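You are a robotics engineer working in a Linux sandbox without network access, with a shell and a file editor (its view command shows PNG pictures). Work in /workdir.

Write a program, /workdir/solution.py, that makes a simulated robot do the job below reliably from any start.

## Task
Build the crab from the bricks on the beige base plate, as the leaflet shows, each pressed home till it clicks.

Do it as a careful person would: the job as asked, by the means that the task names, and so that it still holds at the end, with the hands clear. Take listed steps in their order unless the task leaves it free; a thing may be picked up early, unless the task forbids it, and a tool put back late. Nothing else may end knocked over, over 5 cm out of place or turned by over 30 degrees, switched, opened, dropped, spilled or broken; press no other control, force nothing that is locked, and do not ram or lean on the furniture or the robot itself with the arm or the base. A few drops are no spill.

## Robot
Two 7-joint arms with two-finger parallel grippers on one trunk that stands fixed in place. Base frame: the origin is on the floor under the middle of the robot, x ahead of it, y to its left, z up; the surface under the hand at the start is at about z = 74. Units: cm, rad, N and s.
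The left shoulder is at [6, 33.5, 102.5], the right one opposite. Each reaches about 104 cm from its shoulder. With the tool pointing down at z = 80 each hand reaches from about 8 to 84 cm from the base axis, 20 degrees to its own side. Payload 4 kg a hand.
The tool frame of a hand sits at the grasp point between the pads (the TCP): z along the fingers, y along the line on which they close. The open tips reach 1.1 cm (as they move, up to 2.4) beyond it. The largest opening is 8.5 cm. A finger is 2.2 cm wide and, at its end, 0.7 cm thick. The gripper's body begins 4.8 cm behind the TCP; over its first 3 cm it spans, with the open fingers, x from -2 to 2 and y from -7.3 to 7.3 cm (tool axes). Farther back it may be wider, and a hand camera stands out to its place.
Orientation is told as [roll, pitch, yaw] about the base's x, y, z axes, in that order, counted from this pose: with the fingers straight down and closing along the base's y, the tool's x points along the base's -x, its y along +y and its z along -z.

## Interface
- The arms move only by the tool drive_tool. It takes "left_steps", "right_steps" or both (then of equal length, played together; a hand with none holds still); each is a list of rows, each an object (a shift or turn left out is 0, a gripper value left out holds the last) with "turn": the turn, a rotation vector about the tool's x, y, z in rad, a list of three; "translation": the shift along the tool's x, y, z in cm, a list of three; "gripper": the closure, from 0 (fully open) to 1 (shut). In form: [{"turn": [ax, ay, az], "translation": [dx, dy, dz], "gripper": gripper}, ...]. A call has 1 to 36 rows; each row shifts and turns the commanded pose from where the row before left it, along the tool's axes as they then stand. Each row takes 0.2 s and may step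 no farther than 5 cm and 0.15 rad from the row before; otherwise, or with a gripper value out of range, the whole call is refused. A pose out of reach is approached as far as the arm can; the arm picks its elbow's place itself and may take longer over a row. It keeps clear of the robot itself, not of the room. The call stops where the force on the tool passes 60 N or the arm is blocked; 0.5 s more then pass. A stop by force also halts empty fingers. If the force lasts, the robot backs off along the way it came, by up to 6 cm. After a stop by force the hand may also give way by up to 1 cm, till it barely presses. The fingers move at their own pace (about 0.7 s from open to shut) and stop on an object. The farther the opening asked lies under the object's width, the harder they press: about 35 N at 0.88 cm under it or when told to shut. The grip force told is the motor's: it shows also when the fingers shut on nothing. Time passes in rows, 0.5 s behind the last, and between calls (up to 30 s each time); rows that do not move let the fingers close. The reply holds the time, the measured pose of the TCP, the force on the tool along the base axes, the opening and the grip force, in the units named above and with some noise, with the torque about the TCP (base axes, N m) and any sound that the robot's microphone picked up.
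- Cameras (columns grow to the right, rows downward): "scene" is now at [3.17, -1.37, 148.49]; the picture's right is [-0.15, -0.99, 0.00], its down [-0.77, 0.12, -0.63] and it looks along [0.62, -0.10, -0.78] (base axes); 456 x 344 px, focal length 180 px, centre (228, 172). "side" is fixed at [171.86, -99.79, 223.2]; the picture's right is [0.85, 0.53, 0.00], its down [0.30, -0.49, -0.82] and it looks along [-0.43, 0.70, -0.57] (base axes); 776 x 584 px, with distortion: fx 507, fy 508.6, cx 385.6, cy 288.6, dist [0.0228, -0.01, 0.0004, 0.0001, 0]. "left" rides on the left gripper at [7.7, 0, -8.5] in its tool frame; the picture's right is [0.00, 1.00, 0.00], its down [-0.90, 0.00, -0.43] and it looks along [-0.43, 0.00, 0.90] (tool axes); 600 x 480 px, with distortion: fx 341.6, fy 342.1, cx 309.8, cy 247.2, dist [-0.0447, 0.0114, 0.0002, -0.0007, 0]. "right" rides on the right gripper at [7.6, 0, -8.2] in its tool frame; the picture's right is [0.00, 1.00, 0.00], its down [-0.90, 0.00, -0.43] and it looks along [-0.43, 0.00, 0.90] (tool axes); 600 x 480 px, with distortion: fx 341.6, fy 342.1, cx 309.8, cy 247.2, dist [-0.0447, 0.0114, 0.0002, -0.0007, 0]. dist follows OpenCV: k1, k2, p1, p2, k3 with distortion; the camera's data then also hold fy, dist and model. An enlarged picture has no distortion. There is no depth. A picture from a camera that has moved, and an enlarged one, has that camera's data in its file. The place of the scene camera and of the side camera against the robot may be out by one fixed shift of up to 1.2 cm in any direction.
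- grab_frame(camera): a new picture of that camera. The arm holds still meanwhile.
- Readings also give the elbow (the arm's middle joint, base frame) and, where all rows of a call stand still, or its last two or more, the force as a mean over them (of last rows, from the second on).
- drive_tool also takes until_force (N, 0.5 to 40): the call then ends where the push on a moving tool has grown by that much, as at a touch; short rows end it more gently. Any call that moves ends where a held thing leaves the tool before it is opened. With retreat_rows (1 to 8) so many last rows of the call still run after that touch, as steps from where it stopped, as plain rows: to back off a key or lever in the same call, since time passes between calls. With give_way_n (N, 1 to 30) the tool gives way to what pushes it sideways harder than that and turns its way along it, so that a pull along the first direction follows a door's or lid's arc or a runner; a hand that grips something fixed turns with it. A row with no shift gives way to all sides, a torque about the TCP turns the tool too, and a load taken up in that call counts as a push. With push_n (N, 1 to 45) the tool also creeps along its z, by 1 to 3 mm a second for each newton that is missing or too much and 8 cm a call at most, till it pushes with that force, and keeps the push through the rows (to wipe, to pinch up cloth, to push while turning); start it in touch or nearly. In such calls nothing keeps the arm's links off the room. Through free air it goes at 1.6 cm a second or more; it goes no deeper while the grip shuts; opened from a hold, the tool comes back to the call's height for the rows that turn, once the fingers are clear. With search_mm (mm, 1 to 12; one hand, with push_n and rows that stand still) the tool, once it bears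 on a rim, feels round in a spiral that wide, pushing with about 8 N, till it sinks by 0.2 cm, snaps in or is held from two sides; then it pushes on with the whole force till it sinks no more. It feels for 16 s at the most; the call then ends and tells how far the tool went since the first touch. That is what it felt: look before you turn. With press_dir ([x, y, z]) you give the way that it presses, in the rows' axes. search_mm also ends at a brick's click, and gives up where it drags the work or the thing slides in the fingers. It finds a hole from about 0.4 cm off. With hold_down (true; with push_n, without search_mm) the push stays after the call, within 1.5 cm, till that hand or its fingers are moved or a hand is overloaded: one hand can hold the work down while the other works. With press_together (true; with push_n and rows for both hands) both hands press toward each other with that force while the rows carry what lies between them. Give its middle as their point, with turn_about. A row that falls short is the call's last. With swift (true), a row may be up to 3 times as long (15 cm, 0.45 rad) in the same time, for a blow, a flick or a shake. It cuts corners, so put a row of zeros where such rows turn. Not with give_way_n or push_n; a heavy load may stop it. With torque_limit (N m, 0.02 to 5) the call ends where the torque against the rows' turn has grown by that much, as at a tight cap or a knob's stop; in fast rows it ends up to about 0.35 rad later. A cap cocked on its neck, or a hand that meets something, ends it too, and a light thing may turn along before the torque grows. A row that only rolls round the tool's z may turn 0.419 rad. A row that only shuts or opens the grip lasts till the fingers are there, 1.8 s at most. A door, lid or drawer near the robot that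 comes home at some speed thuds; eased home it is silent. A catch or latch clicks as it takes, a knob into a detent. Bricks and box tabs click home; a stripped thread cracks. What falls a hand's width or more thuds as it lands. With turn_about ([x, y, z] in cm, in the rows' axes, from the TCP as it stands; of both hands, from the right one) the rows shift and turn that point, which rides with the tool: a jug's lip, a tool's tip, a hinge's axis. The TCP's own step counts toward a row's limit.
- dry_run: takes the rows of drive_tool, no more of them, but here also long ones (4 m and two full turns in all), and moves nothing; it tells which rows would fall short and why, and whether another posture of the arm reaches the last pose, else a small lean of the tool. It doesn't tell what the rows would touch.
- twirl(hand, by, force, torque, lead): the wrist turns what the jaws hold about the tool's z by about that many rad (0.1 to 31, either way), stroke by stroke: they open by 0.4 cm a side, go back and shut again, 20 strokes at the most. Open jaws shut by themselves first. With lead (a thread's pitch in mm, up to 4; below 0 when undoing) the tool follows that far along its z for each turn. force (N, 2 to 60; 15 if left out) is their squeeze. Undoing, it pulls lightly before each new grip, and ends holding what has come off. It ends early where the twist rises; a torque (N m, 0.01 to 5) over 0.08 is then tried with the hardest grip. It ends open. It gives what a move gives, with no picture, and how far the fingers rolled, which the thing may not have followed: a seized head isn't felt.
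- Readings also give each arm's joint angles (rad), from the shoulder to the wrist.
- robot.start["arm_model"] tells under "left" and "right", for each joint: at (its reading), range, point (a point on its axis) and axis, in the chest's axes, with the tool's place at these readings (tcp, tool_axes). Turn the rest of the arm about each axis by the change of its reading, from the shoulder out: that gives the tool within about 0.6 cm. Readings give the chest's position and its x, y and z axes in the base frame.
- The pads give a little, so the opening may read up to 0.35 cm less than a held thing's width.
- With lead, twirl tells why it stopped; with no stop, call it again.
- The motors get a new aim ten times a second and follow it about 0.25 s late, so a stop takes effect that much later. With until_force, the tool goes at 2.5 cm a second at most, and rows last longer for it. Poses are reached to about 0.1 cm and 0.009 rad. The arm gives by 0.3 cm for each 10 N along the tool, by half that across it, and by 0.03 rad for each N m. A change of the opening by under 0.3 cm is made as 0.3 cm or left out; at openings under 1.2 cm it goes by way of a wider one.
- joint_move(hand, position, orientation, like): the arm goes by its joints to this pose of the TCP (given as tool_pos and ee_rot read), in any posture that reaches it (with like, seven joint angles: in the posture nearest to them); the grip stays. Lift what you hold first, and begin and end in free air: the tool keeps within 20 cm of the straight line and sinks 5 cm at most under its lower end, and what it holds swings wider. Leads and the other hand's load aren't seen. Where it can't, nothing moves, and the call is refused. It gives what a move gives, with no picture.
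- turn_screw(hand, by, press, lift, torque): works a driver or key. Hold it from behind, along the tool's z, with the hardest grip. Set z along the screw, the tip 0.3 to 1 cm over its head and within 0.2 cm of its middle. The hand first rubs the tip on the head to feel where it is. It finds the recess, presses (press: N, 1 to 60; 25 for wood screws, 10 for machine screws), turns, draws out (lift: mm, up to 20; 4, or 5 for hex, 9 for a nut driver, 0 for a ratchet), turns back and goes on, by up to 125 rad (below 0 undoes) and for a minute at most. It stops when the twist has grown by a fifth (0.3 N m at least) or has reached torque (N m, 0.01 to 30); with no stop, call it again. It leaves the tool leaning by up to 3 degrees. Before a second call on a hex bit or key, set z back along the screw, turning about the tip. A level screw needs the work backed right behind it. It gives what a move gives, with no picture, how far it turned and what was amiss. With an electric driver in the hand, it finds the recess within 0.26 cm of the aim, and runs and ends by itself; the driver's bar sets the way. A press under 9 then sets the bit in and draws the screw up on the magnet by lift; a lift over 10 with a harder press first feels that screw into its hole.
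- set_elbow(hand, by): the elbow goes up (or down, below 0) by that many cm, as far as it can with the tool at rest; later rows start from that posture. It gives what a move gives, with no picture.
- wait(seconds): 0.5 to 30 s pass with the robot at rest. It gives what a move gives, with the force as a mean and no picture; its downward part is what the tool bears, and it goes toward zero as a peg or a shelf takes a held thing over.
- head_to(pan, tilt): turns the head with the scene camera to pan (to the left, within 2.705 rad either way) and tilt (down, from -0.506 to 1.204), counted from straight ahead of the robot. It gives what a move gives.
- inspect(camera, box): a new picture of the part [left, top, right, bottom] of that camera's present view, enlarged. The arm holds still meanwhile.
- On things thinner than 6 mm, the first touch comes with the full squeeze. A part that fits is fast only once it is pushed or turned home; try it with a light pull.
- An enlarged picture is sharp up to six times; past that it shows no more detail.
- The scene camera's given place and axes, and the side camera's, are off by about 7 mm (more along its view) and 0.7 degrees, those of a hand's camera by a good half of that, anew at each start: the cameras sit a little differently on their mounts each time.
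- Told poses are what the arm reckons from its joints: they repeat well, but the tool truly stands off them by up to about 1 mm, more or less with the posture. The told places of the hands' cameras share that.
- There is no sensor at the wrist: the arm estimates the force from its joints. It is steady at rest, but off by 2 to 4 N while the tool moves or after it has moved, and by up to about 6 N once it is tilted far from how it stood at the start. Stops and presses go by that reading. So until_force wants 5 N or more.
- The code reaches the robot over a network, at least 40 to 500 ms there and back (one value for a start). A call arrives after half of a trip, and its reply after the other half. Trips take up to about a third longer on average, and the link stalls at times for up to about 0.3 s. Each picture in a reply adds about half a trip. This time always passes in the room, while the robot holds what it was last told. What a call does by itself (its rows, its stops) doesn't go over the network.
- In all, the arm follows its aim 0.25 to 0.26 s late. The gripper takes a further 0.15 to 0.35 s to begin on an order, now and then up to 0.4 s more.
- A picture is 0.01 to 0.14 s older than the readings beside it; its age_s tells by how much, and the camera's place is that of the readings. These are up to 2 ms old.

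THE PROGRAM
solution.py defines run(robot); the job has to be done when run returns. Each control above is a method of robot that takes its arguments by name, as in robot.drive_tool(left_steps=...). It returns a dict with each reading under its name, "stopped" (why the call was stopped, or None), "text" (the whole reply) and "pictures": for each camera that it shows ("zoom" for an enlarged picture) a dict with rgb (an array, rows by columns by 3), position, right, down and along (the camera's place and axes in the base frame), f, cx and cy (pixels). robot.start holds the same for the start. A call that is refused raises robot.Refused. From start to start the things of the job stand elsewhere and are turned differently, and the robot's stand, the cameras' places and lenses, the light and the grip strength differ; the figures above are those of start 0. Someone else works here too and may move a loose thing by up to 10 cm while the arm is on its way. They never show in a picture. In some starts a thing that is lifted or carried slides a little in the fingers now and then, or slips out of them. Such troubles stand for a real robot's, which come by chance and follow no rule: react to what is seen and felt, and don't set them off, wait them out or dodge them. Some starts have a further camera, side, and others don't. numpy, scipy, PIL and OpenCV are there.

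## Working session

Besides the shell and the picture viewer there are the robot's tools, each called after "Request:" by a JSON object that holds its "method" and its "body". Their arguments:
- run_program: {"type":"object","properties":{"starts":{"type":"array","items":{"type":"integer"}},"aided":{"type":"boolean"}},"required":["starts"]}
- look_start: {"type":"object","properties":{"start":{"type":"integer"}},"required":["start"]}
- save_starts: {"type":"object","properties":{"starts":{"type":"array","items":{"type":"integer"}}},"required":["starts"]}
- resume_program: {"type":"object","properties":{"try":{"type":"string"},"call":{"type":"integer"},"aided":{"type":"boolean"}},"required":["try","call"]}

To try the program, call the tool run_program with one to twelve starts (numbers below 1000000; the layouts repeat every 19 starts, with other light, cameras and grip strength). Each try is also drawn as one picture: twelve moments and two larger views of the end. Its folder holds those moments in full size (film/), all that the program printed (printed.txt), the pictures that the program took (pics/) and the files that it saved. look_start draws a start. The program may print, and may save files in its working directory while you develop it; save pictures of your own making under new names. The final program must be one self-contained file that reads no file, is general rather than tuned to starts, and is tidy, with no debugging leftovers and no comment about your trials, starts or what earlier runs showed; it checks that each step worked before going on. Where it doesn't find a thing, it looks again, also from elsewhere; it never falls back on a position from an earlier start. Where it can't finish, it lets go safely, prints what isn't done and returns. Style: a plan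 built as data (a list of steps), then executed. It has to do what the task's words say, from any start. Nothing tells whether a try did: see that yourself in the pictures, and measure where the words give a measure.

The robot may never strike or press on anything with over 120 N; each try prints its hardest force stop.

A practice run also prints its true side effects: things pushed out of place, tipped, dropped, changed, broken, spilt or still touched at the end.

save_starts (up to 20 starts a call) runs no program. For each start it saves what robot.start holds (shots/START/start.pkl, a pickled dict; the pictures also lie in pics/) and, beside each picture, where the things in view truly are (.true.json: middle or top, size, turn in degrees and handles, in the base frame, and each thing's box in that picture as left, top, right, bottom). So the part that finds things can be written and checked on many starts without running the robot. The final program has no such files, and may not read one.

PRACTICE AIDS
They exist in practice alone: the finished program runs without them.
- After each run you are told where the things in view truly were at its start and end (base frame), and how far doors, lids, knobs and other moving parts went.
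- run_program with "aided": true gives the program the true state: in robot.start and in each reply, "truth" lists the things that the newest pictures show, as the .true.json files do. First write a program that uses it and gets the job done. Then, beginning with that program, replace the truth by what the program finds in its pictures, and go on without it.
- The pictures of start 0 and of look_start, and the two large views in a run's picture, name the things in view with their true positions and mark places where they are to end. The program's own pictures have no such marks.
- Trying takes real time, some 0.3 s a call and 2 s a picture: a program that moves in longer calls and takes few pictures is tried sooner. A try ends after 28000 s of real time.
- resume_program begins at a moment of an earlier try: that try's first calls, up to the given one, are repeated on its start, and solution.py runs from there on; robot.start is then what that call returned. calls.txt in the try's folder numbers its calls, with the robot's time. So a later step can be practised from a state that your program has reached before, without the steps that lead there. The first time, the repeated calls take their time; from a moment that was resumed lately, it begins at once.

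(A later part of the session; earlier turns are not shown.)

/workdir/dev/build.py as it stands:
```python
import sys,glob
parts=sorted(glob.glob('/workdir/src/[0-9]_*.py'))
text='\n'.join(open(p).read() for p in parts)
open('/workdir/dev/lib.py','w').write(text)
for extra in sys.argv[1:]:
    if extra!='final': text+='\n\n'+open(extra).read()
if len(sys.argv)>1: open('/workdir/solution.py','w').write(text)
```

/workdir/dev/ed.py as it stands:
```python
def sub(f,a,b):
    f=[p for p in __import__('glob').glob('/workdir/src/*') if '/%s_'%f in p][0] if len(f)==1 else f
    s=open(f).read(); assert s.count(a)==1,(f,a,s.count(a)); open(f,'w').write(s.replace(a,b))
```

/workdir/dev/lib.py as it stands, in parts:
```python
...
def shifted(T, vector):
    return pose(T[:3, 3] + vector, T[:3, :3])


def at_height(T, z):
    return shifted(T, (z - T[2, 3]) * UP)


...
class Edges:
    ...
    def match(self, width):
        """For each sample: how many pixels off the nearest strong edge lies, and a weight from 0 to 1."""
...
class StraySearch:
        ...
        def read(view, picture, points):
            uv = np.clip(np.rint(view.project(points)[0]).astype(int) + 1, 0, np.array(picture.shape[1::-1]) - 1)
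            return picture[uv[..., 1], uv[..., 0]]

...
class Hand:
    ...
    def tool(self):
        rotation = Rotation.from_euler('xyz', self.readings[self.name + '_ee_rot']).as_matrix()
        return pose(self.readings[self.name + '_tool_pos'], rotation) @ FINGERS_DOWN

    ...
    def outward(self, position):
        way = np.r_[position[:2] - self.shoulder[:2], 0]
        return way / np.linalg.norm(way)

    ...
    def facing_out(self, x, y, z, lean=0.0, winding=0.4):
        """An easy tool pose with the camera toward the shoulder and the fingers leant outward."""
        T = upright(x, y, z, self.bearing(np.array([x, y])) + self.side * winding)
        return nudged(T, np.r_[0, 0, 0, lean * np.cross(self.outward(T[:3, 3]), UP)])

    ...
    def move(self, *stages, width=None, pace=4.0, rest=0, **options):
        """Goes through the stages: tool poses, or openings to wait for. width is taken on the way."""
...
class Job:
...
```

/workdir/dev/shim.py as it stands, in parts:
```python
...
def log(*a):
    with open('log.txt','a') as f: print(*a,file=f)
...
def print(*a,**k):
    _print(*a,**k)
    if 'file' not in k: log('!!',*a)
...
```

```bash
cd /workdir && for r in 028_start17 028_start64 033_start213 022_start8 022_start10; do echo == $r; awk '/== state .* built 18/{f=1} f' runs/$r/log.txt | grep -v "fit " | grep -B1 -A6 "touch\|changed" | grep -B1 -A6 "click" | cut -c1-150 | sed 's/the force on the tool change/touch/; s/, / /g' | head -22; done
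```

```text
== 028_start17
< find_studs True
    .496 978 r 4 [58.59 -12.95 83.58] [-0.001 0.002 -2.983] F [-0.4 0.3 6.7] w 1.56 43.2  heard: click
    .497 980 r 1 [58.56 -12.94 83.58] [-0.003 -0.002 -2.983] F [-1.6 -1.6 -1.5] w 1.56 43.8 
> stand_back step12[18] #497 1140s
--
    .518 1018 r 6 [59.24 -17.57 84.69] [-0.009 0.0 -2.979] F [-1.2 -1.3 0.6] w 1.56 44.1 
> touch_down step12[19] #518 1172s
    .520 1021 r 5 [59.35 -17.64 83.6] [0.003 0.002 -2.981] F [0.1 -0.6 3.0] w 1.56 44.2 touch heard: click
< touch_down (59.31 -17.66 83.65 y9.3 t0.2)
> find_studs step12[19] (59.31 -17.66 83.65 y9.3 t0.2) #520 1177s
< find_studs True
    .521 1022 r 1 [59.35 -17.64 83.6] [0.003 0.002 -2.981] F [-0.1 -0.7 2.5] w 1.56 44.0 
> stand_back step12[19] #521 1179s
    .522 1023 r 3 [59.27 -17.7 86.16] [0.003 0.004 -2.981] F [-1.5 -0.6 -1.8] w 2.44 0.1 
== 028_start64
> touch_down step12[18] #749 1870s
    .751 1843 r 5 [60.03 -11.63 83.51] [-0.002 0.004 -2.953] F [-2.8 -0.6 3.6] w 1.56 32.0  heard: click
< touch_down (59.98 -11.63 83.53 y10.9 t0.1)
> find_studs step12[18] (59.98 -11.63 83.53 y10.9 t0.1) #751 1873s
< find_studs True
    .752 1844 r 1 [59.99 -11.63 83.51] [-0.002 0.006 -2.953] F [-0.2 0.1 2.3] w 1.56 32.1 
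> stand_back step12[18] #752 1875s
    .753 1846 r 3 [59.95 -11.66 86.01] [-0.002 0.006 -2.953] F [-2.7 -0.2 -0.5] w 2.43 0.0 
--
< find_studs True
    .778 1899 r 4 [60.53 -16.2 83.55] [0.0 -0.003 -2.946] F [-1.1 2.1 10.1] w 1.56 32.2  heard: click
    .779 1901 r 1 [60.48 -16.22 83.63] [0.0 -0.006 -2.945] F [-1.7 0.0 -3.1] w 1.56 31.9 
> stand_back step12[19] #779 1928s
== 033_start213
< find_studs True
    .566 1077 r 4 [61.81 -9.49 83.5] [-0.002 0.004 2.677] F [1.2 -0.3 8.7] w 1.57 24.5  heard: click stops so far: 4
    .567 1079 r 1 [61.82 -9.43 83.59] [-0.002 0.004 2.677] F [0.3 -2.0 -0.7] w 1.57 25.1  stops so far: 4
> stand_back step12[18] #567 1289s
--
    .588 1120 r 6 [59.64 -13.65 84.56] [-0.004 0.002 2.676] F [-1.0 0.6 1.1] w 1.57 25.3  stops so far: 4
> touch_down step12[19] #588 1321s
    .590 1122 r 5 [59.65 -13.68 83.55] [-0.005 0.002 2.676] F [-0.4 -1.3 1.5] w 1.57 25.4 touch heard: click stops so far
< touch_down (59.60 -13.70 83.50 y-26.7 t0.1)
> find_studs step12[19] (59.60 -13.70 83.50 y-26.7 t0.1) #590 1326s
< find_studs True
    .591 1123 r 1 [59.65 -13.68 83.55] [-0.005 0.002 2.676] F [-0.2 -1.4 1.1] w 1.57 24.6  stops so far: 4
> stand_back step12[19] #591 1327s
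    .592 1125 r 3 [59.57 -13.67 86.14] [-0.005 0.002 2.676] F [0.0 0.0 1.1] w 2.44 0.1  stops so far: 4
== 022_start8
== 022_start10
```

```bash
cd /workdir && python - <<'P'
import sys; sys.path.insert(0,'dev')
from ed import sub
sub('3','''USUAL_JOINTS =''','''REST_PLACE = np.array([50.0, 36.0])                         # of a hand that waits: ahead, and to its own side
USUAL_JOINTS =''')
sub('3','''        """Whether the arm takes the tool pose T within its length and the ranges of its wrist."""
        out = self.outward(T[:3, 3])
''','''        """Whether the tool pose T is clear of the other hand, and within the arm's length and its wrist's ranges."""
        if np.linalg.norm(T[:2, 3] - REST_PLACE * (1, -self.side)) < 24:
            return False
        out = self.outward(T[:3, 3])
''')
sub('6','''hand.facing_out(50, 36 * hand.side, hand.table + 20, winding=winding))''','''hand.facing_out(*REST_PLACE * (1, hand.side), hand.table + 20, winding=winding))''')
sub('3','''        """Pushes down till a brick clicks or the force or the travel is reached; then eases off."""
        stand = self.tool
''','''        """Pushes down till a brick clicks anew or the force or the travel is reached; then eases off."""
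        stand, clicked_before, self.clicked = self.tool, self.clicked, False
''')
sub('3','''        self.move(at_height(stand, self.tool[2, 3] + 0.05), pace=1.5)
''','''        self.move(at_height(stand, self.tool[2, 3] - 0.1), pace=1.5)
        self.clicked |= clicked_before
''')
sub('6','''            if not hand.clicked:
                hand.move(centre, *path, shifted(centre, stop_aside * away), rest=1)
''','''            hand.move(centre, *path, shifted(centre, stop_aside * away), rest=1)
''')
sub('6','''        if np.linalg.norm(offset[:3]) < 0.4:
            return True''','''        if np.linalg.norm(offset[:3]) < 0.27:
            return True''')
P
cat >> dev/shim.py <<'P'
_wind=Job.wind_up
def wind_(self):
    if SPY.truth and not getattr(self,'dumped',0):
        self.dumped=1; seen={}
        for t in SPY.truth: log('  TRUE',t['name'],t.get('centre'),t.get('yaw'),t.get('tilt'),t.get('foot_top_z'))
    return _wind(self)
Job.wind_up=wind_
P
python - <<'P'
import re,glob,ast,numpy as np
# offsets at acceptance for clicked bricks
big=[]
for r in sorted(glob.glob('/workdir/runs/02[0-8]*')+glob.glob('/workdir/runs/033*')):
    try: L=open(r+'/log.txt').read().split('\n')
    except: continue
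    b=None; off=None
    for l in L:
        m=re.match(r'== state (\d+) built (\d+)',l)
        if m or l.startswith('end'):
            nb=int(m.group(2)) if m else 20
            if b is not None and nb>b and off is not None: big.append((round(float(np.linalg.norm(off[:3])),2),r[14:],b,off[:3].round(2).tolist()))
            b=nb; off=None
        if l.startswith('< stand_back'): off=np.array([float(x) for x in l[14:].strip(' []').split()])
big.sort(reverse=True); print(len(big)); 
for x in big[:14]: print(x)
P
python dev/build.py dev/shim.py; awk 'length>120' src/*.py
```

```text
547
(0.33, '022_start8', 18, [-0.15, -0.29, 0.04])
(0.22, '020_start2', 19, [-0.11, 0.02, -0.19])
(0.21, '033_start211', 18, [-0.08, -0.01, -0.19])
(0.16, '033_start212', 19, [-0.08, 0.02, -0.14])
(0.15, '033_start213', 18, [-0.08, -0.02, -0.12])
(0.15, '033_start212', 12, [0.07, -0.03, -0.12])
(0.15, '033_start211', 19, [-0.06, 0.01, -0.13])
(0.15, '021_start6', 12, [0.07, -0.04, -0.12])
(0.15, '020_start2', 12, [0.07, -0.04, -0.12])
(0.14, '023_start13', 18, [-0.07, -0.02, -0.12])
(0.14, '020_start2', 18, [-0.03, 0.02, -0.14])
(0.13, '033_start212', 16, [-0.03, 0.01, 0.13])
(0.13, '033_start211', 17, [-0.05, 0.01, 0.12])
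(0.13, '033_start16', 12, [-0.07, -0.03, -0.11])
```

Request:
{"method": "run_program", "body": {"starts": [100,101,102,103,104,105], "aided": true}}

```text
start 100: the program ran to its end; ended at 1087 s after 567 calls; force stops 0; side effects: none; picture: runs/036_start100/film.png
truly, at the start (base frame, cm): beige base plate middle [72.7, -10.3, 74.5], turned -121.0 degrees; white two-by-four brick middle [84.8, 14.6, 75.2], turned 94.0 degrees; white two-by-four brick middle [71.9, 11.6, 75.2], turned -96.0 degrees; red two-by-three sloped brick middle [54.7, -48.3, 75.2], turned -120.0 degrees; red two-by-three sloped brick middle [79.2, 17.6, 75.2], turned -86.0 degrees; red two-by-three sloped brick middle [79.5, -33.0, 75.2], turned 104.0 degrees; red two-by-three sloped brick middle [61.3, -42.5, 75.2], turned -94.0 degrees; orange two-by-four brick middle [77.7, 7.4, 75.2], turned -79.0 degrees; orange two-by-four brick middle [56.6, 9.2, 75.2], turned 85.0 degrees; orange two-by-two sloped brick middle [54.2, -23.4, 75.2], turned 75.0 degrees; orange two-by-two sloped brick middle [62.9, 22.3, 75.2], turned -91.0 degrees; red two-by-six brick middle [70.2, -33.1, 75.2], turned -91.0 degrees; red two-by-six brick middle [64.4, -30.0, 75.2], turned -100.0 degrees; red two-by-six brick middle [65.1, 12.4, 75.2], turned -72.0 degrees; red two-by-four brick middle [80.5, 26.9, 75.2], turned 79.0 degrees; red two-by-four sloped brick middle [64.5, 31.2, 75.2], turned -37.0 degrees
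truly, at the end (base frame, cm): beige base plate middle [60.0, -11.1, 74.5], turned -123.0 degrees; white two-by-four brick middle [60.0, -11.1, 75.8], turned 57.0 degrees; white two-by-four brick middle [65.3, -14.6, 75.8], turned -123.0 degrees; red two-by-three sloped brick middle [63.0, -6.4, 75.8], turned 57.0 degrees; red two-by-three sloped brick middle [56.9, -15.7, 75.8], turned -123.0 degrees; red two-by-three sloped brick middle [62.2, -19.2, 75.8], turned -123.0 degrees; red two-by-three sloped brick middle [68.4, -9.9, 75.8], turned 57.0 degrees; orange two-by-four brick middle [53.3, -12.4, 75.8], turned -33.0 degrees; orange two-by-four brick middle [58.6, -4.4, 75.8], turned 147.0 degrees; orange two-by-two sloped brick middle [57.2, -3.5, 77.7], turned 147.0 degrees; orange two-by-two sloped brick middle [52.0, -11.6, 77.7], turned 147.0 degrees; red two-by-six brick middle [64.4, -10.1, 77.7], turned -33.0 degrees; red two-by-six brick middle [62.6, -12.8, 77.7], turned -33.0 degrees; red two-by-six brick middle [60.9, -15.5, 77.7], turned -33.0 degrees; red two-by-four brick middle [64.0, -13.7, 79.7], turned 147.0 degrees; red two-by-four sloped brick middle [62.2, -16.4, 79.7], turned -123.0 degrees

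start 101: the program ran to its end; ended at 1699 s after 663 calls; force stops 0; side effects: none; picture: runs/036_start101/film.png
truly, at the start (base frame, cm): beige base plate middle [65.8, -11.0, 74.5], turned -88.0 degrees; white two-by-four brick middle [71.2, 27.8, 75.2], turned 85.0 degrees; white two-by-four brick middle [71.7, 11.1, 75.2], turned -91.0 degrees; red two-by-three sloped brick middle [58.9, -38.6, 75.2], turned -101.0 degrees; red two-by-three sloped brick middle [78.0, 18.7, 75.2], turned -94.0 degrees; red two-by-three sloped brick middle [78.4, -26.3, 75.2], turned 104.0 degrees; red two-by-three sloped brick middle [65.2, -38.9, 75.2], turned -76.0 degrees; orange two-by-four brick middle [84.6, 10.0, 75.2], turned -57.0 degrees; orange two-by-four brick middle [57.3, 6.2, 75.2], turned 61.0 degrees; orange two-by-two sloped brick middle [59.6, -28.0, 75.2], turned 64.0 degrees; orange two-by-two sloped brick middle [71.1, 19.7, 75.2], turned -98.0 degrees; red two-by-six brick middle [72.0, -31.1, 75.2], turned -91.0 degrees; red two-by-six brick middle [66.5, -28.0, 75.2], turned -94.0 degrees; red two-by-six brick middle [64.9, 14.6, 75.2], turned -75.0 degrees; red two-by-four brick middle [86.7, 20.2, 75.2], turned 107.0 degrees; red two-by-four sloped brick middle [63.8, 29.2, 75.2], turned 4.0 degrees
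truly, at the end (base frame, cm): beige base plate middle [60.1, -11.4, 74.5], turned -87.0 degrees; white two-by-four brick middle [66.5, -11.0, 75.8], turned 93.0 degrees; white two-by-four brick middle [60.1, -11.4, 75.8], turned -87.0 degrees; red two-by-three sloped brick middle [66.2, -5.5, 75.8], turned 93.0 degrees; red two-by-three sloped brick middle [60.4, -17.0, 75.8], turned -87.0 degrees; red two-by-three sloped brick middle [66.8, -16.6, 75.8], turned -87.0 degrees; red two-by-three sloped brick middle [59.8, -5.8, 75.8], turned 93.0 degrees; orange two-by-four brick middle [55.6, -16.5, 75.8], turned 3.0 degrees; orange two-by-four brick middle [55.0, -6.9, 75.8], turned 3.0 degrees; orange two-by-two sloped brick middle [53.4, -7.0, 77.7], turned -177.0 degrees; orange two-by-two sloped brick middle [54.0, -16.6, 77.7], turned -177.0 degrees; red two-by-six brick middle [63.1, -8.0, 77.7], turned 3.0 degrees; red two-by-six brick middle [63.3, -11.2, 77.7], turned 3.0 degrees; red two-by-six brick middle [63.5, -14.4, 77.7], turned -177.0 degrees; red two-by-four brick middle [64.9, -11.1, 79.7], turned -177.0 degrees; red two-by-four sloped brick middle [65.1, -14.3, 79.7], turned -87.0 degrees
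trying again, as the fingers missed the red 2x3 sloped brick
trying again, as the red 2x6 brick slipped out of the fingers
trying again, as the red 2x4 sloped brick slipped out of the fingers

start 102: the program ran to its end; ended at 1207 s after 590 calls; force stops 0; side effects: none; picture: runs/036_start102/film.png
truly, at the start (base frame, cm): beige base plate middle [73.1, -12.8, 74.5], turned -80.0 degrees; white two-by-four brick middle [72.4, 27.1, 75.2], turned 79.0 degrees; white two-by-four brick middle [72.1, 8.2, 75.2], turned -93.0 degrees; red two-by-three sloped brick middle [66.0, -51.0, 75.2], turned -72.0 degrees; red two-by-three sloped brick middle [78.0, 15.3, 75.2], turned -63.0 degrees; red two-by-three sloped brick middle [82.4, -30.8, 75.2], turned 101.0 degrees; red two-by-three sloped brick middle [60.2, -42.3, 75.2], turned -117.0 degrees; orange two-by-four brick middle [81.0, 4.6, 75.2], turned -92.0 degrees; orange two-by-four brick middle [53.3, 4.8, 75.2], turned 60.0 degrees; orange two-by-two sloped brick middle [57.9, -33.7, 75.2], turned 71.0 degrees; orange two-by-two sloped brick middle [65.3, 22.6, 75.2], turned -128.0 degrees; red two-by-six brick middle [71.8, -32.9, 75.2], turned -80.0 degrees; red two-by-six brick middle [65.5, -30.7, 75.2], turned -94.0 degrees; red two-by-six brick middle [65.7, 8.5, 75.2], turned -76.0 degrees; red two-by-four brick middle [85.6, 19.1, 75.2], turned 103.0 degrees; red two-by-four sloped brick middle [65.8, 30.1, 75.2], turned 8.0 degrees
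truly, at the end (base frame, cm): beige base plate middle [62.7, -12.9, 74.5], turned -77.0 degrees; white two-by-four brick middle [69.0, -11.4, 75.8], turned 103.0 degrees; white two-by-four brick middle [62.7, -12.9, 75.8], turned -77.0 degrees; red two-by-three sloped brick middle [61.5, -7.4, 75.8], turned 103.0 degrees; red two-by-three sloped brick middle [70.2, -16.9, 75.8], turned -77.0 degrees; red two-by-three sloped brick middle [64.0, -18.3, 75.8], turned -77.0 degrees; red two-by-three sloped brick middle [67.7, -6.0, 75.8], turned 103.0 degrees; orange two-by-four brick middle [59.2, -18.7, 75.8], turned -167.0 degrees; orange two-by-four brick middle [57.0, -9.3, 75.8], turned 13.0 degrees; orange two-by-two sloped brick middle [57.6, -19.0, 77.7], turned -167.0 degrees; orange two-by-two sloped brick middle [55.4, -9.7, 77.7], turned -167.0 degrees; red two-by-six brick middle [65.1, -9.1, 77.7], turned 13.0 degrees; red two-by-six brick middle [65.8, -12.2, 77.7], turned 13.0 degrees; red two-by-six brick middle [66.6, -15.3, 77.7], turned -167.0 degrees; red two-by-four brick middle [67.4, -11.8, 79.6], turned -167.0 degrees; red two-by-four sloped brick middle [68.1, -14.9, 79.7], turned -77.0 degrees

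start 103: the program ran to its end; ended at 1146 s after 614 calls; force stops 0; side effects: none; picture: runs/036_start103/film.png
truly, at the start (base frame, cm): beige base plate middle [70.4, -8.6, 74.5], turned -119.0 degrees; white two-by-four brick middle [71.6, 28.1, 75.2], turned 103.0 degrees; white two-by-four brick middle [69.1, 11.1, 75.2], turned -83.0 degrees; red two-by-three sloped brick middle [57.1, -43.9, 75.2], turned -60.0 degrees; red two-by-three sloped brick middle [76.5, 19.9, 75.2], turned -97.0 degrees; red two-by-three sloped brick middle [81.4, -27.5, 75.2], turned 100.0 degrees; red two-by-three sloped brick middle [78.7, -47.3, 75.2], turned -110.0 degrees; orange two-by-four brick middle [78.1, 10.4, 75.2], turned -95.0 degrees; orange two-by-four brick middle [54.1, 8.1, 75.2], turned 96.0 degrees; orange two-by-two sloped brick middle [57.3, -34.0, 75.2], turned 48.0 degrees; orange two-by-two sloped brick middle [71.3, 18.5, 75.2], turned -90.0 degrees; red two-by-six brick middle [71.3, -31.4, 75.2], turned -74.0 degrees; red two-by-six brick middle [64.7, -27.2, 75.2], turned -91.0 degrees; red two-by-six brick middle [64.0, 14.5, 75.2], turned -90.0 degrees; red two-by-four brick middle [84.2, 19.9, 75.2], turned 87.0 degrees; red two-by-four sloped brick middle [64.1, 29.0, 75.2], turned 10.0 degrees
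truly, at the end (base frame, cm): beige base plate middle [59.0, -6.3, 74.5], turned -117.0 degrees; white two-by-four brick middle [64.7, -9.2, 75.8], turned 63.0 degrees; white two-by-four brick middle [59.0, -6.3, 75.8], turned -117.0 degrees; red two-by-three sloped brick middle [67.2, -4.2, 75.8], turned 63.0 degrees; red two-by-three sloped brick middle [56.5, -11.3, 75.8], turned -117.0 degrees; red two-by-three sloped brick middle [62.2, -14.2, 75.8], turned -117.0 degrees; red two-by-three sloped brick middle [61.5, -1.3, 75.8], turned 63.0 degrees; orange two-by-four brick middle [52.6, -8.4, 75.8], turned -27.0 degrees; orange two-by-four brick middle [56.9, 0.2, 75.8], turned 153.0 degrees; orange two-by-two sloped brick middle [55.5, 0.9, 77.7], turned 153.0 degrees; orange two-by-two sloped brick middle [51.1, -7.7, 77.7], turned 153.0 degrees; red two-by-six brick middle [63.3, -4.9, 77.7], turned -27.0 degrees; red two-by-six brick middle [61.9, -7.7, 77.7], turned -27.0 degrees; red two-by-six brick middle [60.4, -10.6, 77.7], turned 153.0 degrees; red two-by-four brick middle [63.3, -8.5, 79.6], turned 153.0 degrees; red two-by-four sloped brick middle [61.8, -11.3, 79.7], turned -117.0 degrees
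trying again, as the white 2x4 brick slipped out of the fingers
trying again, as the fingers met something beside the red 2x3 sloped brick
trying again, as the red 2x3 sloped brick is not where it was seen

start 104: the program ran to its end; ended at 1463 s after 666 calls; force stops 0; side effects: none; picture: runs/036_start104/film.png
truly, at the start (base frame, cm): beige base plate middle [68.4, -9.1, 74.5], turned -78.0 degrees; white two-by-four brick middle [71.2, 30.3, 75.2], turned 60.0 degrees; white two-by-four brick middle [71.1, 8.3, 75.2], turned -81.0 degrees; red two-by-three sloped brick middle [69.3, -54.0, 75.2], turned -82.0 degrees; red two-by-three sloped brick middle [76.8, 20.2, 75.2], turned -96.0 degrees; red two-by-three sloped brick middle [82.0, -32.2, 75.2], turned 75.0 degrees; red two-by-three sloped brick middle [64.3, -42.9, 75.2], turned -100.0 degrees; orange two-by-four brick middle [77.6, 9.0, 75.2], turned -88.0 degrees; orange two-by-four brick middle [54.2, 5.3, 75.2], turned 108.0 degrees; orange two-by-two sloped brick middle [54.2, -23.4, 75.2], turned 120.0 degrees; orange two-by-two sloped brick middle [71.1, 16.6, 75.2], turned -84.0 degrees; red two-by-six brick middle [71.0, -27.2, 75.2], turned -92.0 degrees; red two-by-six brick middle [63.8, -33.6, 75.2], turned -91.0 degrees; red two-by-six brick middle [63.7, 15.4, 75.2], turned -87.0 degrees; red two-by-four brick middle [83.8, 28.5, 75.2], turned 112.0 degrees; red two-by-four sloped brick middle [64.6, 26.0, 75.2], turned 8.0 degrees
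truly, at the end (base frame, cm): beige base plate middle [57.8, -9.3, 74.5], turned -85.0 degrees; white two-by-four brick middle [64.2, -8.7, 75.8], turned 95.0 degrees; white two-by-four brick middle [57.8, -9.3, 75.8], turned -85.0 degrees; red two-by-three sloped brick middle [57.3, -3.7, 75.8], turned 95.0 degrees; red two-by-three sloped brick middle [58.3, -14.9, 75.8], turned -85.0 degrees; red two-by-three sloped brick middle [64.7, -14.3, 75.8], turned -85.0 degrees; red two-by-three sloped brick middle [63.7, -3.2, 75.8], turned 95.0 degrees; orange two-by-four brick middle [53.5, -14.5, 75.8], turned 5.0 degrees; orange two-by-four brick middle [52.6, -5.0, 75.8], turned -175.0 degrees; orange two-by-two sloped brick middle [51.0, -5.1, 77.7], turned -175.0 degrees; orange two-by-two sloped brick middle [51.9, -14.7, 77.7], turned -175.0 degrees; red two-by-six brick middle [61.0, -9.0, 77.7], turned 5.0 degrees; red two-by-six brick middle [60.7, -5.8, 77.7], turned 5.0 degrees; red two-by-six brick middle [61.3, -12.2, 77.7], turned -175.0 degrees; red two-by-four brick middle [62.6, -8.9, 79.7], turned 5.0 degrees; red two-by-four sloped brick middle [62.9, -12.1, 79.7], turned -85.0 degrees
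trying again, as the left camera showed too little to steer by
trying again, as the red 2x3 sloped brick slipped out of the fingers
trying again, as the orange 2x4 brick did not go home
trying again, as the red 2x6 brick slipped out of the fingers

start 105: the program ran to its end; ended at 1095 s after 573 calls; force stops 0; side effects: none; picture: runs/036_start105/film.png
truly, at the start (base frame, cm): beige base plate middle [70.2, -12.4, 74.5], turned -54.0 degrees; white two-by-four brick middle [84.7, 17.4, 75.2], turned 60.0 degrees; white two-by-four brick middle [64.5, 7.2, 75.2], turned -80.0 degrees; red two-by-three sloped brick middle [56.1, -50.6, 75.2], turned -107.0 degrees; red two-by-three sloped brick middle [71.7, 12.3, 75.2], turned -85.0 degrees; red two-by-three sloped brick middle [81.2, -32.5, 75.2], turned 112.0 degrees; red two-by-three sloped brick middle [66.0, -42.9, 75.2], turned -99.0 degrees; orange two-by-four brick middle [79.5, 7.0, 75.2], turned -74.0 degrees; orange two-by-four brick middle [59.0, 12.0, 75.2], turned 94.0 degrees; orange two-by-two sloped brick middle [54.5, -19.5, 75.2], turned 102.0 degrees; orange two-by-two sloped brick middle [75.1, 18.9, 75.2], turned -71.0 degrees; red two-by-six brick middle [70.3, -33.2, 75.2], turned -84.0 degrees; red two-by-six brick middle [64.7, -32.6, 75.2], turned -86.0 degrees; red two-by-six brick middle [52.1, 7.3, 75.2], turned -81.0 degrees; red two-by-four brick middle [87.6, 27.2, 75.2], turned 70.0 degrees; red two-by-four sloped brick middle [65.5, 15.3, 75.2], turned -2.0 degrees
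truly, at the end (base frame, cm): beige base plate middle [62.1, -7.5, 74.5], turned -54.0 degrees; white two-by-four brick middle [62.0, -7.5, 75.8], turned 126.0 degrees; white two-by-four brick middle [67.2, -3.8, 75.8], turned -54.0 degrees; red two-by-three sloped brick middle [58.8, -3.0, 75.8], turned 126.0 degrees; red two-by-three sloped brick middle [70.5, -8.3, 75.8], turned -54.0 degrees; red two-by-three sloped brick middle [65.3, -12.1, 75.8], turned -54.0 degrees; red two-by-three sloped brick middle [63.9, 0.8, 75.8], turned 126.0 degrees; orange two-by-four brick middle [61.0, -14.2, 75.8], turned 36.0 degrees; orange two-by-four brick middle [55.3, -6.5, 75.8], turned 36.0 degrees; orange two-by-two sloped brick middle [54.1, -7.4, 77.7], turned -144.0 degrees; orange two-by-two sloped brick middle [59.7, -15.2, 77.7], turned -144.0 degrees; red two-by-six brick middle [66.5, -8.2, 77.7], turned -144.0 degrees; red two-by-six brick middle [62.8, -3.1, 77.7], turned -144.0 degrees; red two-by-six brick middle [64.6, -5.7, 77.7], turned -144.0 degrees; red two-by-four brick middle [65.9, -4.7, 79.7], turned 36.0 degrees; red two-by-four sloped brick middle [67.8, -7.3, 79.7], turned -54.0 degrees
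```

```bash
cd /workdir; dev/R runs/036_start*; for r in runs/036_start*; do echo $r $(grep TRUE $r/log.txt | wc -l); grep TRUE $r/log.txt | tail -6 | cut -c8-120; done
```

```text
runs/036_start100 t 1086 grip 39.9 Fmax 36 ['end #567 1177s real, cpu 138']
  clicks 11111111111111111111 presses 00000000000110000000 rings 14111111111111111111
runs/036_start101 t 1699 grip 43.2 Fmax 33 ['end #663 1967s real, cpu 237']
  clicks 11111111111111111111 presses 00000000000110000000 rings 11111231111111111113
   5 #187 the fingers missed the red 2x3 sloped
   11 left#355; #356 the red 2x6 slipped out of the fingers
   15 left#531; #532 the red 2x4 sloped slipped out of the fingers
runs/036_start102 t 1207 grip 23.9 Fmax 42 ['end #590 1286s real, cpu 135']
  clicks 11111111111111111111 presses 00000000000110100000 rings 11111111111111111113
runs/036_start103 t 1146 grip 24.1 Fmax 33 ['end #614 1294s real, cpu 165']
  clicks 11111111111111111112 presses 00000000000110100000 rings 11111111111111111111
   1 left#104; #105 the white 2x4 slipped out of the fingers
   5 #223 the fingers met something beside the red 2x3 sloped; #226 the red 2x3 sloped is not where it was seen
runs/036_start104 t 1463 grip 32.2 Fmax 56 ['end #666 1638s real, cpu 229']
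  clicks 11111111111111111111 presses 00000030000110000000 rings 11111121111111111113
   -1 #15 the left camera showed too little to steer by
   4 left#184; #185 the red 2x3 sloped slipped out of the fingers
   6 #290 the orange 2x4 did not go home
   12 left#440; #441 the red 2x6 slipped out of the fingers
runs/036_start105 t 1095 grip 33.6 Fmax 38 ['end #573 1229s real, cpu 139']
  clicks 11111111111111111111 presses 00000000000110000000 rings 11111111122111111111
runs/036_start100 16
orange two-by-two sloped brick [52.0, -11.6, 77.7] 147.0 0 [76.6, 78.9]
red two-by-six brick [64.4, -10.1, 77.7] -33.0 0 [76.6, 78.9]
red two-by-six brick [62.6, -12.8, 77.7] -33.0 0 [76.6, 78.9]
red two-by-six brick [60.9, -15.5, 77.7] -33.0 0 [76.6, 78.9]
red two-by-four brick [64.0, -13.7, 79.7] 147.0 0 [78.5, 80.8]
red two-by-four sloped brick [62.2, -16.4, 79.7] -123.0 0 [78.5, 80.8]
runs/036_start101 16
orange two-by-two sloped brick [54.0, -16.6, 77.7] -177.0 1 [76.6, 78.9]
red two-by-six brick [63.1, -8.0, 77.7] 3.0 0 [76.6, 78.9]
red two-by-six brick [63.3, -11.2, 77.7] 3.0 0 [76.6, 78.9]
red two-by-six brick [63.5, -14.4, 77.7] -177.0 0 [76.6, 78.9]
red two-by-four brick [64.9, -11.1, 79.7] -177.0 0 [78.5, 80.8]
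red two-by-four sloped brick [65.1, -14.3, 79.7] -87.0 0 [78.5, 80.8]
runs/036_start102 16
orange two-by-two sloped brick [55.4, -9.7, 77.7] -167.0 0 [76.6, 78.9]
red two-by-six brick [65.1, -9.1, 77.7] 13.0 0 [76.6, 78.9]
red two-by-six brick [65.8, -12.2, 77.7] 13.0 0 [76.6, 78.9]
red two-by-six brick [66.6, -15.3, 77.7] -167.0 0 [76.6, 78.9]
red two-by-four brick [67.4, -11.8, 79.6] -167.0 0 [78.5, 80.8]
red two-by-four sloped brick [68.1, -14.9, 79.7] -77.0 0 [78.5, 80.8]
runs/036_start103 16
orange two-by-two sloped brick [51.1, -7.7, 77.7] 153.0 0 [76.6, 78.9]
red two-by-six brick [63.3, -4.9, 77.7] -27.0 0 [76.6, 78.9]
red two-by-six brick [61.9, -7.7, 77.7] -27.0 0 [76.6, 78.9]
red two-by-six brick [60.4, -10.6, 77.7] 153.0 0 [76.6, 78.9]
red two-by-four brick [63.3, -8.5, 79.6] 153.0 0 [78.5, 80.8]
red two-by-four sloped brick [61.8, -11.3, 79.7] -117.0 0 [78.5, 80.8]
runs/036_start104 16
orange two-by-two sloped brick [51.9, -14.7, 77.7] -175.0 0 [76.6, 78.9]
red two-by-six brick [61.0, -9.0, 77.7] 5.0 0 [76.6, 78.9]
red two-by-six brick [60.7, -5.8, 77.7] 5.0 0 [76.6, 78.9]
red two-by-six brick [61.3, -12.2, 77.7] -175.0 0 [76.6, 78.9]
red two-by-four brick [62.6, -8.9, 79.7] 5.0 0 [78.5, 80.8]
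red two-by-four sloped brick [62.9, -12.1, 79.7] -85.0 0 [78.5, 80.8]
runs/036_start105 16
orange two-by-two sloped brick [59.7, -15.2, 77.7] -144.0 0 [76.6, 78.9]
red two-by-six brick [66.5, -8.2, 77.7] -144.0 0 [76.6, 78.9]
red two-by-six brick [62.8, -3.1, 77.7] -144.0 0 [76.6, 78.9]
red two-by-six brick [64.6, -5.7, 77.7] -144.0 0 [76.6, 78.9]
red two-by-four brick [65.9, -4.7, 79.7] 36.0 0 [78.5, 80.8]
red two-by-four sloped brick [67.8, -7.3, 79.7] -54.0 0 [78.5, 80.8]
```

View /workdir/runs/036_start103/film.png

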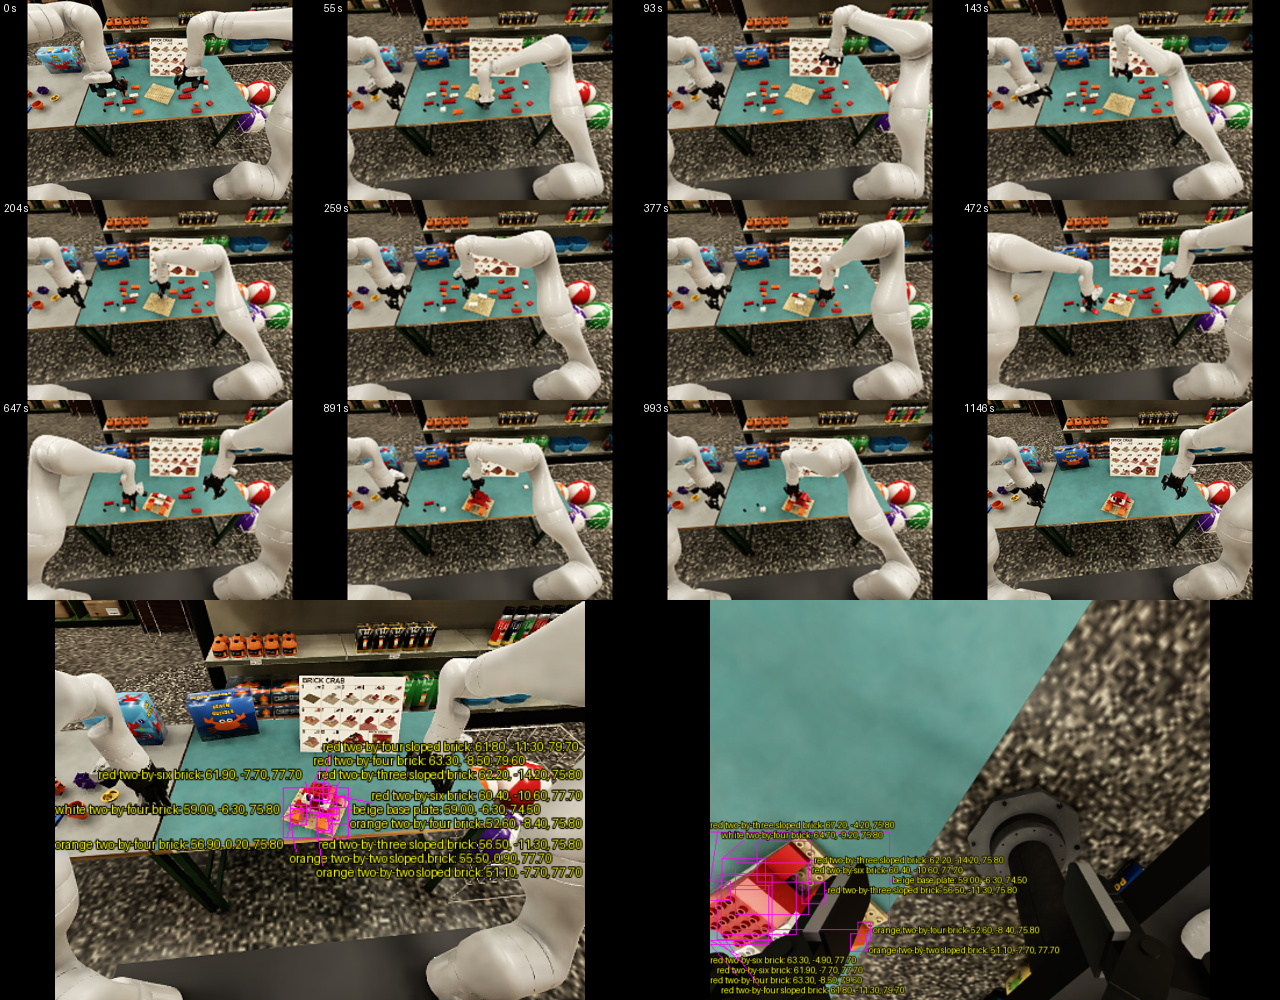

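```bash
cd /workdir && dev/S 598 614 runs/036_start103 | grep -v "fit \|TRUE"; echo ....; dev/S 236 315 runs/036_start104 | grep -v "fit " | cut -c1-120
```

```text
.598 1120 r 1 [59.06 9.09 77.07] [.001 -.002 -3.135] F [.4 .4 1.2] w 1.55 25.1
> lower_to_seat step12[19] #598 1238s
.599 1122 r 11 [57.26 -8.22 87.07] [-.003 -.002 2.674] F [-1.2 -.5 .3] w 1.55 24.7
.601 1125 r 6 [57.26 -8.09 84.39] [-.004 -.002 2.676] F [-1.4 -.4 .7] w 1.55 25.0
> touch_down step12[19] #601 1245s
.603 1127 r 4 [57.28 -8.13 83.51] [-.006 .002 2.665] F [1.1 -1.1 4.0] w 1.55 25.0 heard: click
< touch_down (57.26 -8.15 83.47 y-27.0 t.2)
> find_studs step12[19] (57.26 -8.15 83.47 y-27.0 t.2) #603 1249s
.604 1132 r 24 [57.27 -7.96 83.49] [-.005 -.003 2.675] F [-.6 .7 5.6] w 1.55 24.8 heard: click
< find_studs True
.605 1134 r 4 [57.26 -7.96 83.45] [-.003 -.005 2.675] F [-.6 1.4 13.7] w 1.55 24.8
.606 1135 r 4 [57.26 -7.96 83.27] [-.003 -.003 2.675] F [3.4 2.9 19.7] w 1.55 24.9
.607 1136 r 4 [57.25 -7.96 83.25] [-.005 .0 2.676] F [1.9 2.4 30.6] w 1.55 24.6
.608 1137 r 2 [57.24 -7.97 83.26] [-.007 -.005 2.676] F [2.6 -.1 1.5] w 1.55 24.1
> stand_back step12[19] #608 1283s
.609 1139 r 3 [57.19 -7.92 85.72] [-.007 -.005 2.676] F [.2 -.5 -1.2] w 2.44 .0
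.610 1140 r 4 [57.21 -7.95 88.17] [-.007 -.005 2.676] F [.2 .0 -.7] w 6.04 .1
< stand_back [-.02 .005 -.035 .005 -.014 -0. ]
> look_at_work #611 1289s
.612 1142 r 2 [56.19 -4.88 88.12] [.002 -.002 2.693] F [-.9 .7 -.4] w 8.51 .1
 saw #613 1 of 0 plate (58.95 -6.21 74.07 y-117.1 t.2)
.614 1146 r 9 [50.02 -36.04 94.1] [.002 -.002 2.117] F [.9 .4 -.3] w 8.51 .2
end #614 1294s real cpu 165
....
.236 604 r 4 [61.06 -14.43 82.54] [-.012 -.002 -1.424] F [-.5 1.0 .8] w 6.05 .1
< stand_back [-.019 -.001 .072 0. -.008 -.001]
== state 237 built 6
> take step5[6] #237 649s
> pick right orange 2x4(53.98 5.44 74.03 y107.9 t.1) grip(53.98 5.44 77.01 y-72.1 t.1)w3.16 #237 649s
.238 610 r 23 [53.99 5.45 85.92] [.002 .001 1.883] F [-.9 -2.3 -.5] w 5.44 .1
 saw #239 2 of 14
.240 613 r 4 [54.11 5.28 79.21] [.002 .001 1.885] F [.8 -1.2 .8] w 4.45 .1
.241 615 r 6 [54.07 5.39 77.05] [.002 .001 1.885] F [-.4 -.1 1.4] w 4.45 .1
.242 617 r 1 [54.07 5.41 77.06] [.002 .001 1.885] F [-.4 .0 1.4] w 3.17 32.8
> lower_to_seat step5[6] #242 658s
.243 620 r 13 [54.71 -5.43 81.28] [.0 .0 -3.009] F [1.1 .1 -1.6] w 3.17 33.8
.245 623 r 6 [54.38 -5.37 78.79] [.0 .0 -2.995] F [-.2 -.4 .5] w 3.17 32.9
> touch_down step5[6] #245 663s
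.247 626 r 5 [54.58 -5.38 78.17] [.0 .0 -2.995] F [.5 -1.1 1.8] w 3.17 33.3 touch
< touch_down (54.59 -5.38 77.76 y8.2 t.2)
> find_studs step5[6] (54.59 -5.38 77.76 y8.2 t.2) #247 666s
.248 631 r 24 [54.71 -5.27 78.14] [-.002 -.004 -2.995] F [.1 -.8 7.3] w 3.17 32.9
< find_studs True
.250 633 r 4 [54.67 -5.3 78.14] [-.002 .0 -2.995] F [.5 -.8 16.8] w 3.17 32.9
.251 635 r 4 [54.67 -5.3 78.12] [-.003 -.002 -2.995] F [-.1 -.5 27.0] w 3.17 32.7
.252 636 r 3 [54.68 -5.3 78.11] [-.004 -.004 -2.995] F [-.7 -.6 30.5] w 3.17 32.9
.253 638 r 2 [54.72 -5.25 78.11] [-.004 -.005 -2.997] F [.0 -1.2 3.2] w 3.17 33.4
> stand_back step5[6] #253 679s
.254 639 r 3 [54.7 -5.23 80.52] [-.002 -.005 -2.995] F [.6 -.8 -.6] w 4.03 .0
.255 641 r 4 [54.68 -5.26 82.97] [-.004 -.005 -2.995] F [2.1 .4 .2] w 6.05 .0
< stand_back [-.141 .198 .374 -.008 .002 .002]
> press step5[6] [0. 0. 2.34] #256 682s
.257 644 r 3 [54.78 -5.3 80.69] [-.002 -.005 -3.004] F [.1 .5 .9] w .0 26.6
.258 646 r 6 [54.94 -5.29 79.77] [-.002 -.005 -3.004] F [.4 .3 1.5] w .0 27.0 touch
.259 648 r 4 [54.91 -5.3 79.76] [-.007 -.002 -3.004] F [1.2 1.5 10.6] w .0 26.5
.260 649 r 4 [54.91 -5.28 79.75] [.0 -.005 -3.005] F [.6 .1 20.4] w .0 26.3
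.261 651 r 4 [54.91 -5.28 79.75] [.003 -.005 -3.005] F [2.2 .0 29.9] w .0 26.7
.262 652 r 4 [54.91 -5.28 79.74] [.0 -.007 -3.005] F [.9 .3 40.3] w .0 26.4
.263 654 r 4 [54.9 -5.28 79.74] [-.002 -.002 -3.005] F [.1 -.7 50.8] w .0 26.7
.264 656 r 3 [54.92 -5.28 79.73] [.002 -.009 -3.006] F [1.4 -.1 53.4] w .0 26.1
.265 657 r 3 [54.9 -5.29 79.76] [-.002 -.004 -3.006] F [-.1 -1.2 3.1] w .0 26.8
> stand_back step5[6] #265 695s
.266 658 r 2 [54.88 -5.31 82.11] [-.002 -.004 -3.006] F [-.5 .3 -.4] w .0 26.5
.267 660 r 4 [54.95 -5.32 84.66] [-.005 -.005 -3.006] F [-.2 -1.9 .0] w 6.02 .1
< stand_back [-.051 .213 .245 -.008 -.062 .004]
> press step5[6] [1.58 0. 2.34] #268 698s
.269 663 r 4 [56.37 -5.11 80.62] [-.005 -.005 -3.014] F [-1.6 -.3 1.4] w .0 26.8
.270 665 r 6 [56.43 -5.1 79.76] [-.005 -.005 -3.006] F [-.8 -.9 1.9] w .0 26.9 touch
.271 666 r 4 [56.41 -5.1 79.75] [.0 -.002 -3.006] F [.2 -.4 10.7] w .0 26.9
.272 668 r 4 [56.41 -5.1 79.74] [.0 -.003 -3.006] F [-.2 -1.0 20.8] w .0 26.7
.273 670 r 4 [56.42 -5.12 79.74] [-.007 -.003 -3.006] F [.1 -.5 30.1] w .0 26.1
.274 671 r 4 [56.41 -5.12 79.73] [-.005 -.002 -3.005] F [.0 .1 39.8] w .0 26.3
.275 673 r 4 [56.41 -5.1 79.73] [.0 -.004 -3.005] F [-.4 -.5 48.1] w .0 26.8
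.276 674 r 4 [56.42 -5.11 79.72] [-.004 -.005 -3.006] F [.2 .4 56.0] w .0 26.3
.277 676 r 3 [56.41 -5.11 79.76] [.0 -.005 -3.006] F [-.4 -.6 2.4] w .0 26.7
> stand_back step5[6] #277 713s
.278 677 r 2 [56.35 -5.11 82.17] [-.002 -.005 -3.006] F [-.2 -2.0 .2] w .0 26.6
.279 678 r 4 [56.34 -5.1 84.67] [-.005 -.004 -3.006] F [1.1 -.9 -.5] w 6.02 .1
< stand_back [-.041 .22 .23 -.008 -.066 .009]
> press step5[6] [-1.58 0. 2.34] #280 716s
.281 682 r 4 [53.24 -5.5 80.72] [.0 -.005 -3.005] F [1.7 -2.4 -1.4] w .0 26.5
.282 684 r 6 [53.34 -5.47 79.76] [.004 -.006 -3.005] F [.9 -2.0 .0] w .0 26.0 touch
.283 685 r 4 [53.32 -5.48 79.75] [.002 .005 -3.005] F [3.4 -.9 9.5] w .0 26.1
.284 687 r 4 [53.33 -5.48 79.74] [.0 .0 -3.005] F [2.7 -.8 19.6] w .0 26.1
.285 688 r 4 [53.34 -5.46 79.73] [.007 -.007 -3.005] F [1.9 -1.7 29.3] w .0 26.3
.286 690 r 4 [53.34 -5.47 79.73] [.005 -.007 -3.006] F [1.2 -1.7 40.2] w .0 26.0
.287 692 r 4 [53.33 -5.46 79.72] [.009 -.005 -3.006] F [1.3 -1.4 50.6] w .0 26.3
.288 693 r 3 [53.31 -5.47 79.75] [.005 .002 -3.005] F [1.5 -1.9 1.9] w .0 26.0
> stand_back step5[6] #288 729s
.289 694 r 2 [53.21 -5.54 82.07] [.005 -.004 -3.005] F [.6 -1.6 -1.6] w .0 26.1
.290 696 r 4 [53.24 -5.57 84.62] [.003 .002 -3.005] F [1.6 -.9 -.4] w 6.08 .2
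< stand_back [-.204 .199 .373 -.008 .005 .012]
!! trying again as the orange 2x4 did not go home
== state 291 built 6
> recover step5[6] #291 732s
.292 699 r 10 [54.73 -5.42 89.04] [-.005 .0 2.103] F [.0 -.2 -1.8] w 8.51 .0
 saw #293 2 of 13 plate (60.22 -9.44 74.03 y-82.3 t.2)
.294 704 r 17 [54.68 -5.39 89.02] [.002 .004 -2.079] F [.0 -1.0 -1.8] w 8.51 .1
 saw #295 1 of 13 plate (60.15 -9.42 74.02 y-82.3 t.2)
.296 710 r 16 [54.66 -5.4 89.03] [.0 -.005 .021] F [-1.0 -1.3 1.0] w 8.51 .0
 saw #297 1 of 13 plate (60.17 -9.50 74.01 y-82.3 t.2)
 stray orange 2x4(54.58 -5.14 75.07 y8.4 t.5) [-0. .01 1. ]
> grip_in_place step5[6] orange 2x4(54.58 -5.14 75.07 y8.4 t.5) #297 753s
< grip_in_place grip(54.58 -5.14 78.05 y8.4 t.0)w3.16
.298 726 r 23 [54.49 -5.2 87.05] [-.005 .004 -2.995] F [.8 -2.4 .0] w 5.44 .0
.300 728 r 4 [54.53 -5.2 80.37] [-.005 .003 -3.003] F [-.6 -1.1 -.8] w 4.45 .0
.301 730 r 6 [54.59 -5.05 78.04] [.003 .0 -2.995] F [-.5 -1.4 1.3] w 4.45 .1
.302 731 r 1 [54.6 -5.06 78.1] [.002 .002 -2.995] F [-.4 -1.3 1.4] w 3.17 32.9
> touch_down step5[6] #303 764s
.305 734 r 3 [54.73 -5.33 78.1] [.003 .002 -2.995] F [-.4 -1.6 .7] w 3.17 32.4 touch
< touch_down (54.72 -5.32 77.73 y8.0 t.1)
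> find_studs step5[6] (54.72 -5.32 77.73 y8.0 t.1) #305 767s
.306 740 r 24 [54.85 -5.3 78.0] [-.009 .0 -3.004] F [2.5 -.3 4.3] w 3.17 32.5
< find_studs True
.308 742 r 4 [54.83 -5.3 77.99] [-.009 .0 -3.004] F [2.4 -1.1 12.4] w 3.17 33.0
.309 744 r 4 [54.86 -5.31 77.66] [-.005 -.004 -3.004] F [4.5 1.4 17.5] w 3.17 33.2 heard: click
.310 744 r 1 [54.86 -5.34 77.66] [-.007 -.004 -3.005] F [1.7 .2 2.4] w 3.17 32.7
> stand_back step5[6] #310 779s
.311 746 r 3 [54.83 -5.37 80.02] [-.018 .0 -3.005] F [.1 -.4 -.3] w 4.03 .0
.312 748 r 4 [54.83 -5.36 82.51] [-.018 -.002 -3.005] F [1.1 -1.2 -.3] w 6.05 .0
< stand_back [-.021 .002 -.024 .003 .002 -0. ]
== state 313 built 7
> take step5[7] #313 782s
> pick left orange 2x4(77.34 8.96 74.00 y92.3 t.0) grip(77.18 9.01 76.42 y-177.6 t5.7)w6.36 #313 782s
.314 752 r 9 [49.88 -36.11 93.91] [-.007 -.005 2.698] F [.6 .4 -.2] w 6.05 .1
.315 755 l 13 [76.33 9.19 85.46] [-.038 -.093 .035] F [.4 -.8 .5] w 8.51 .2
```

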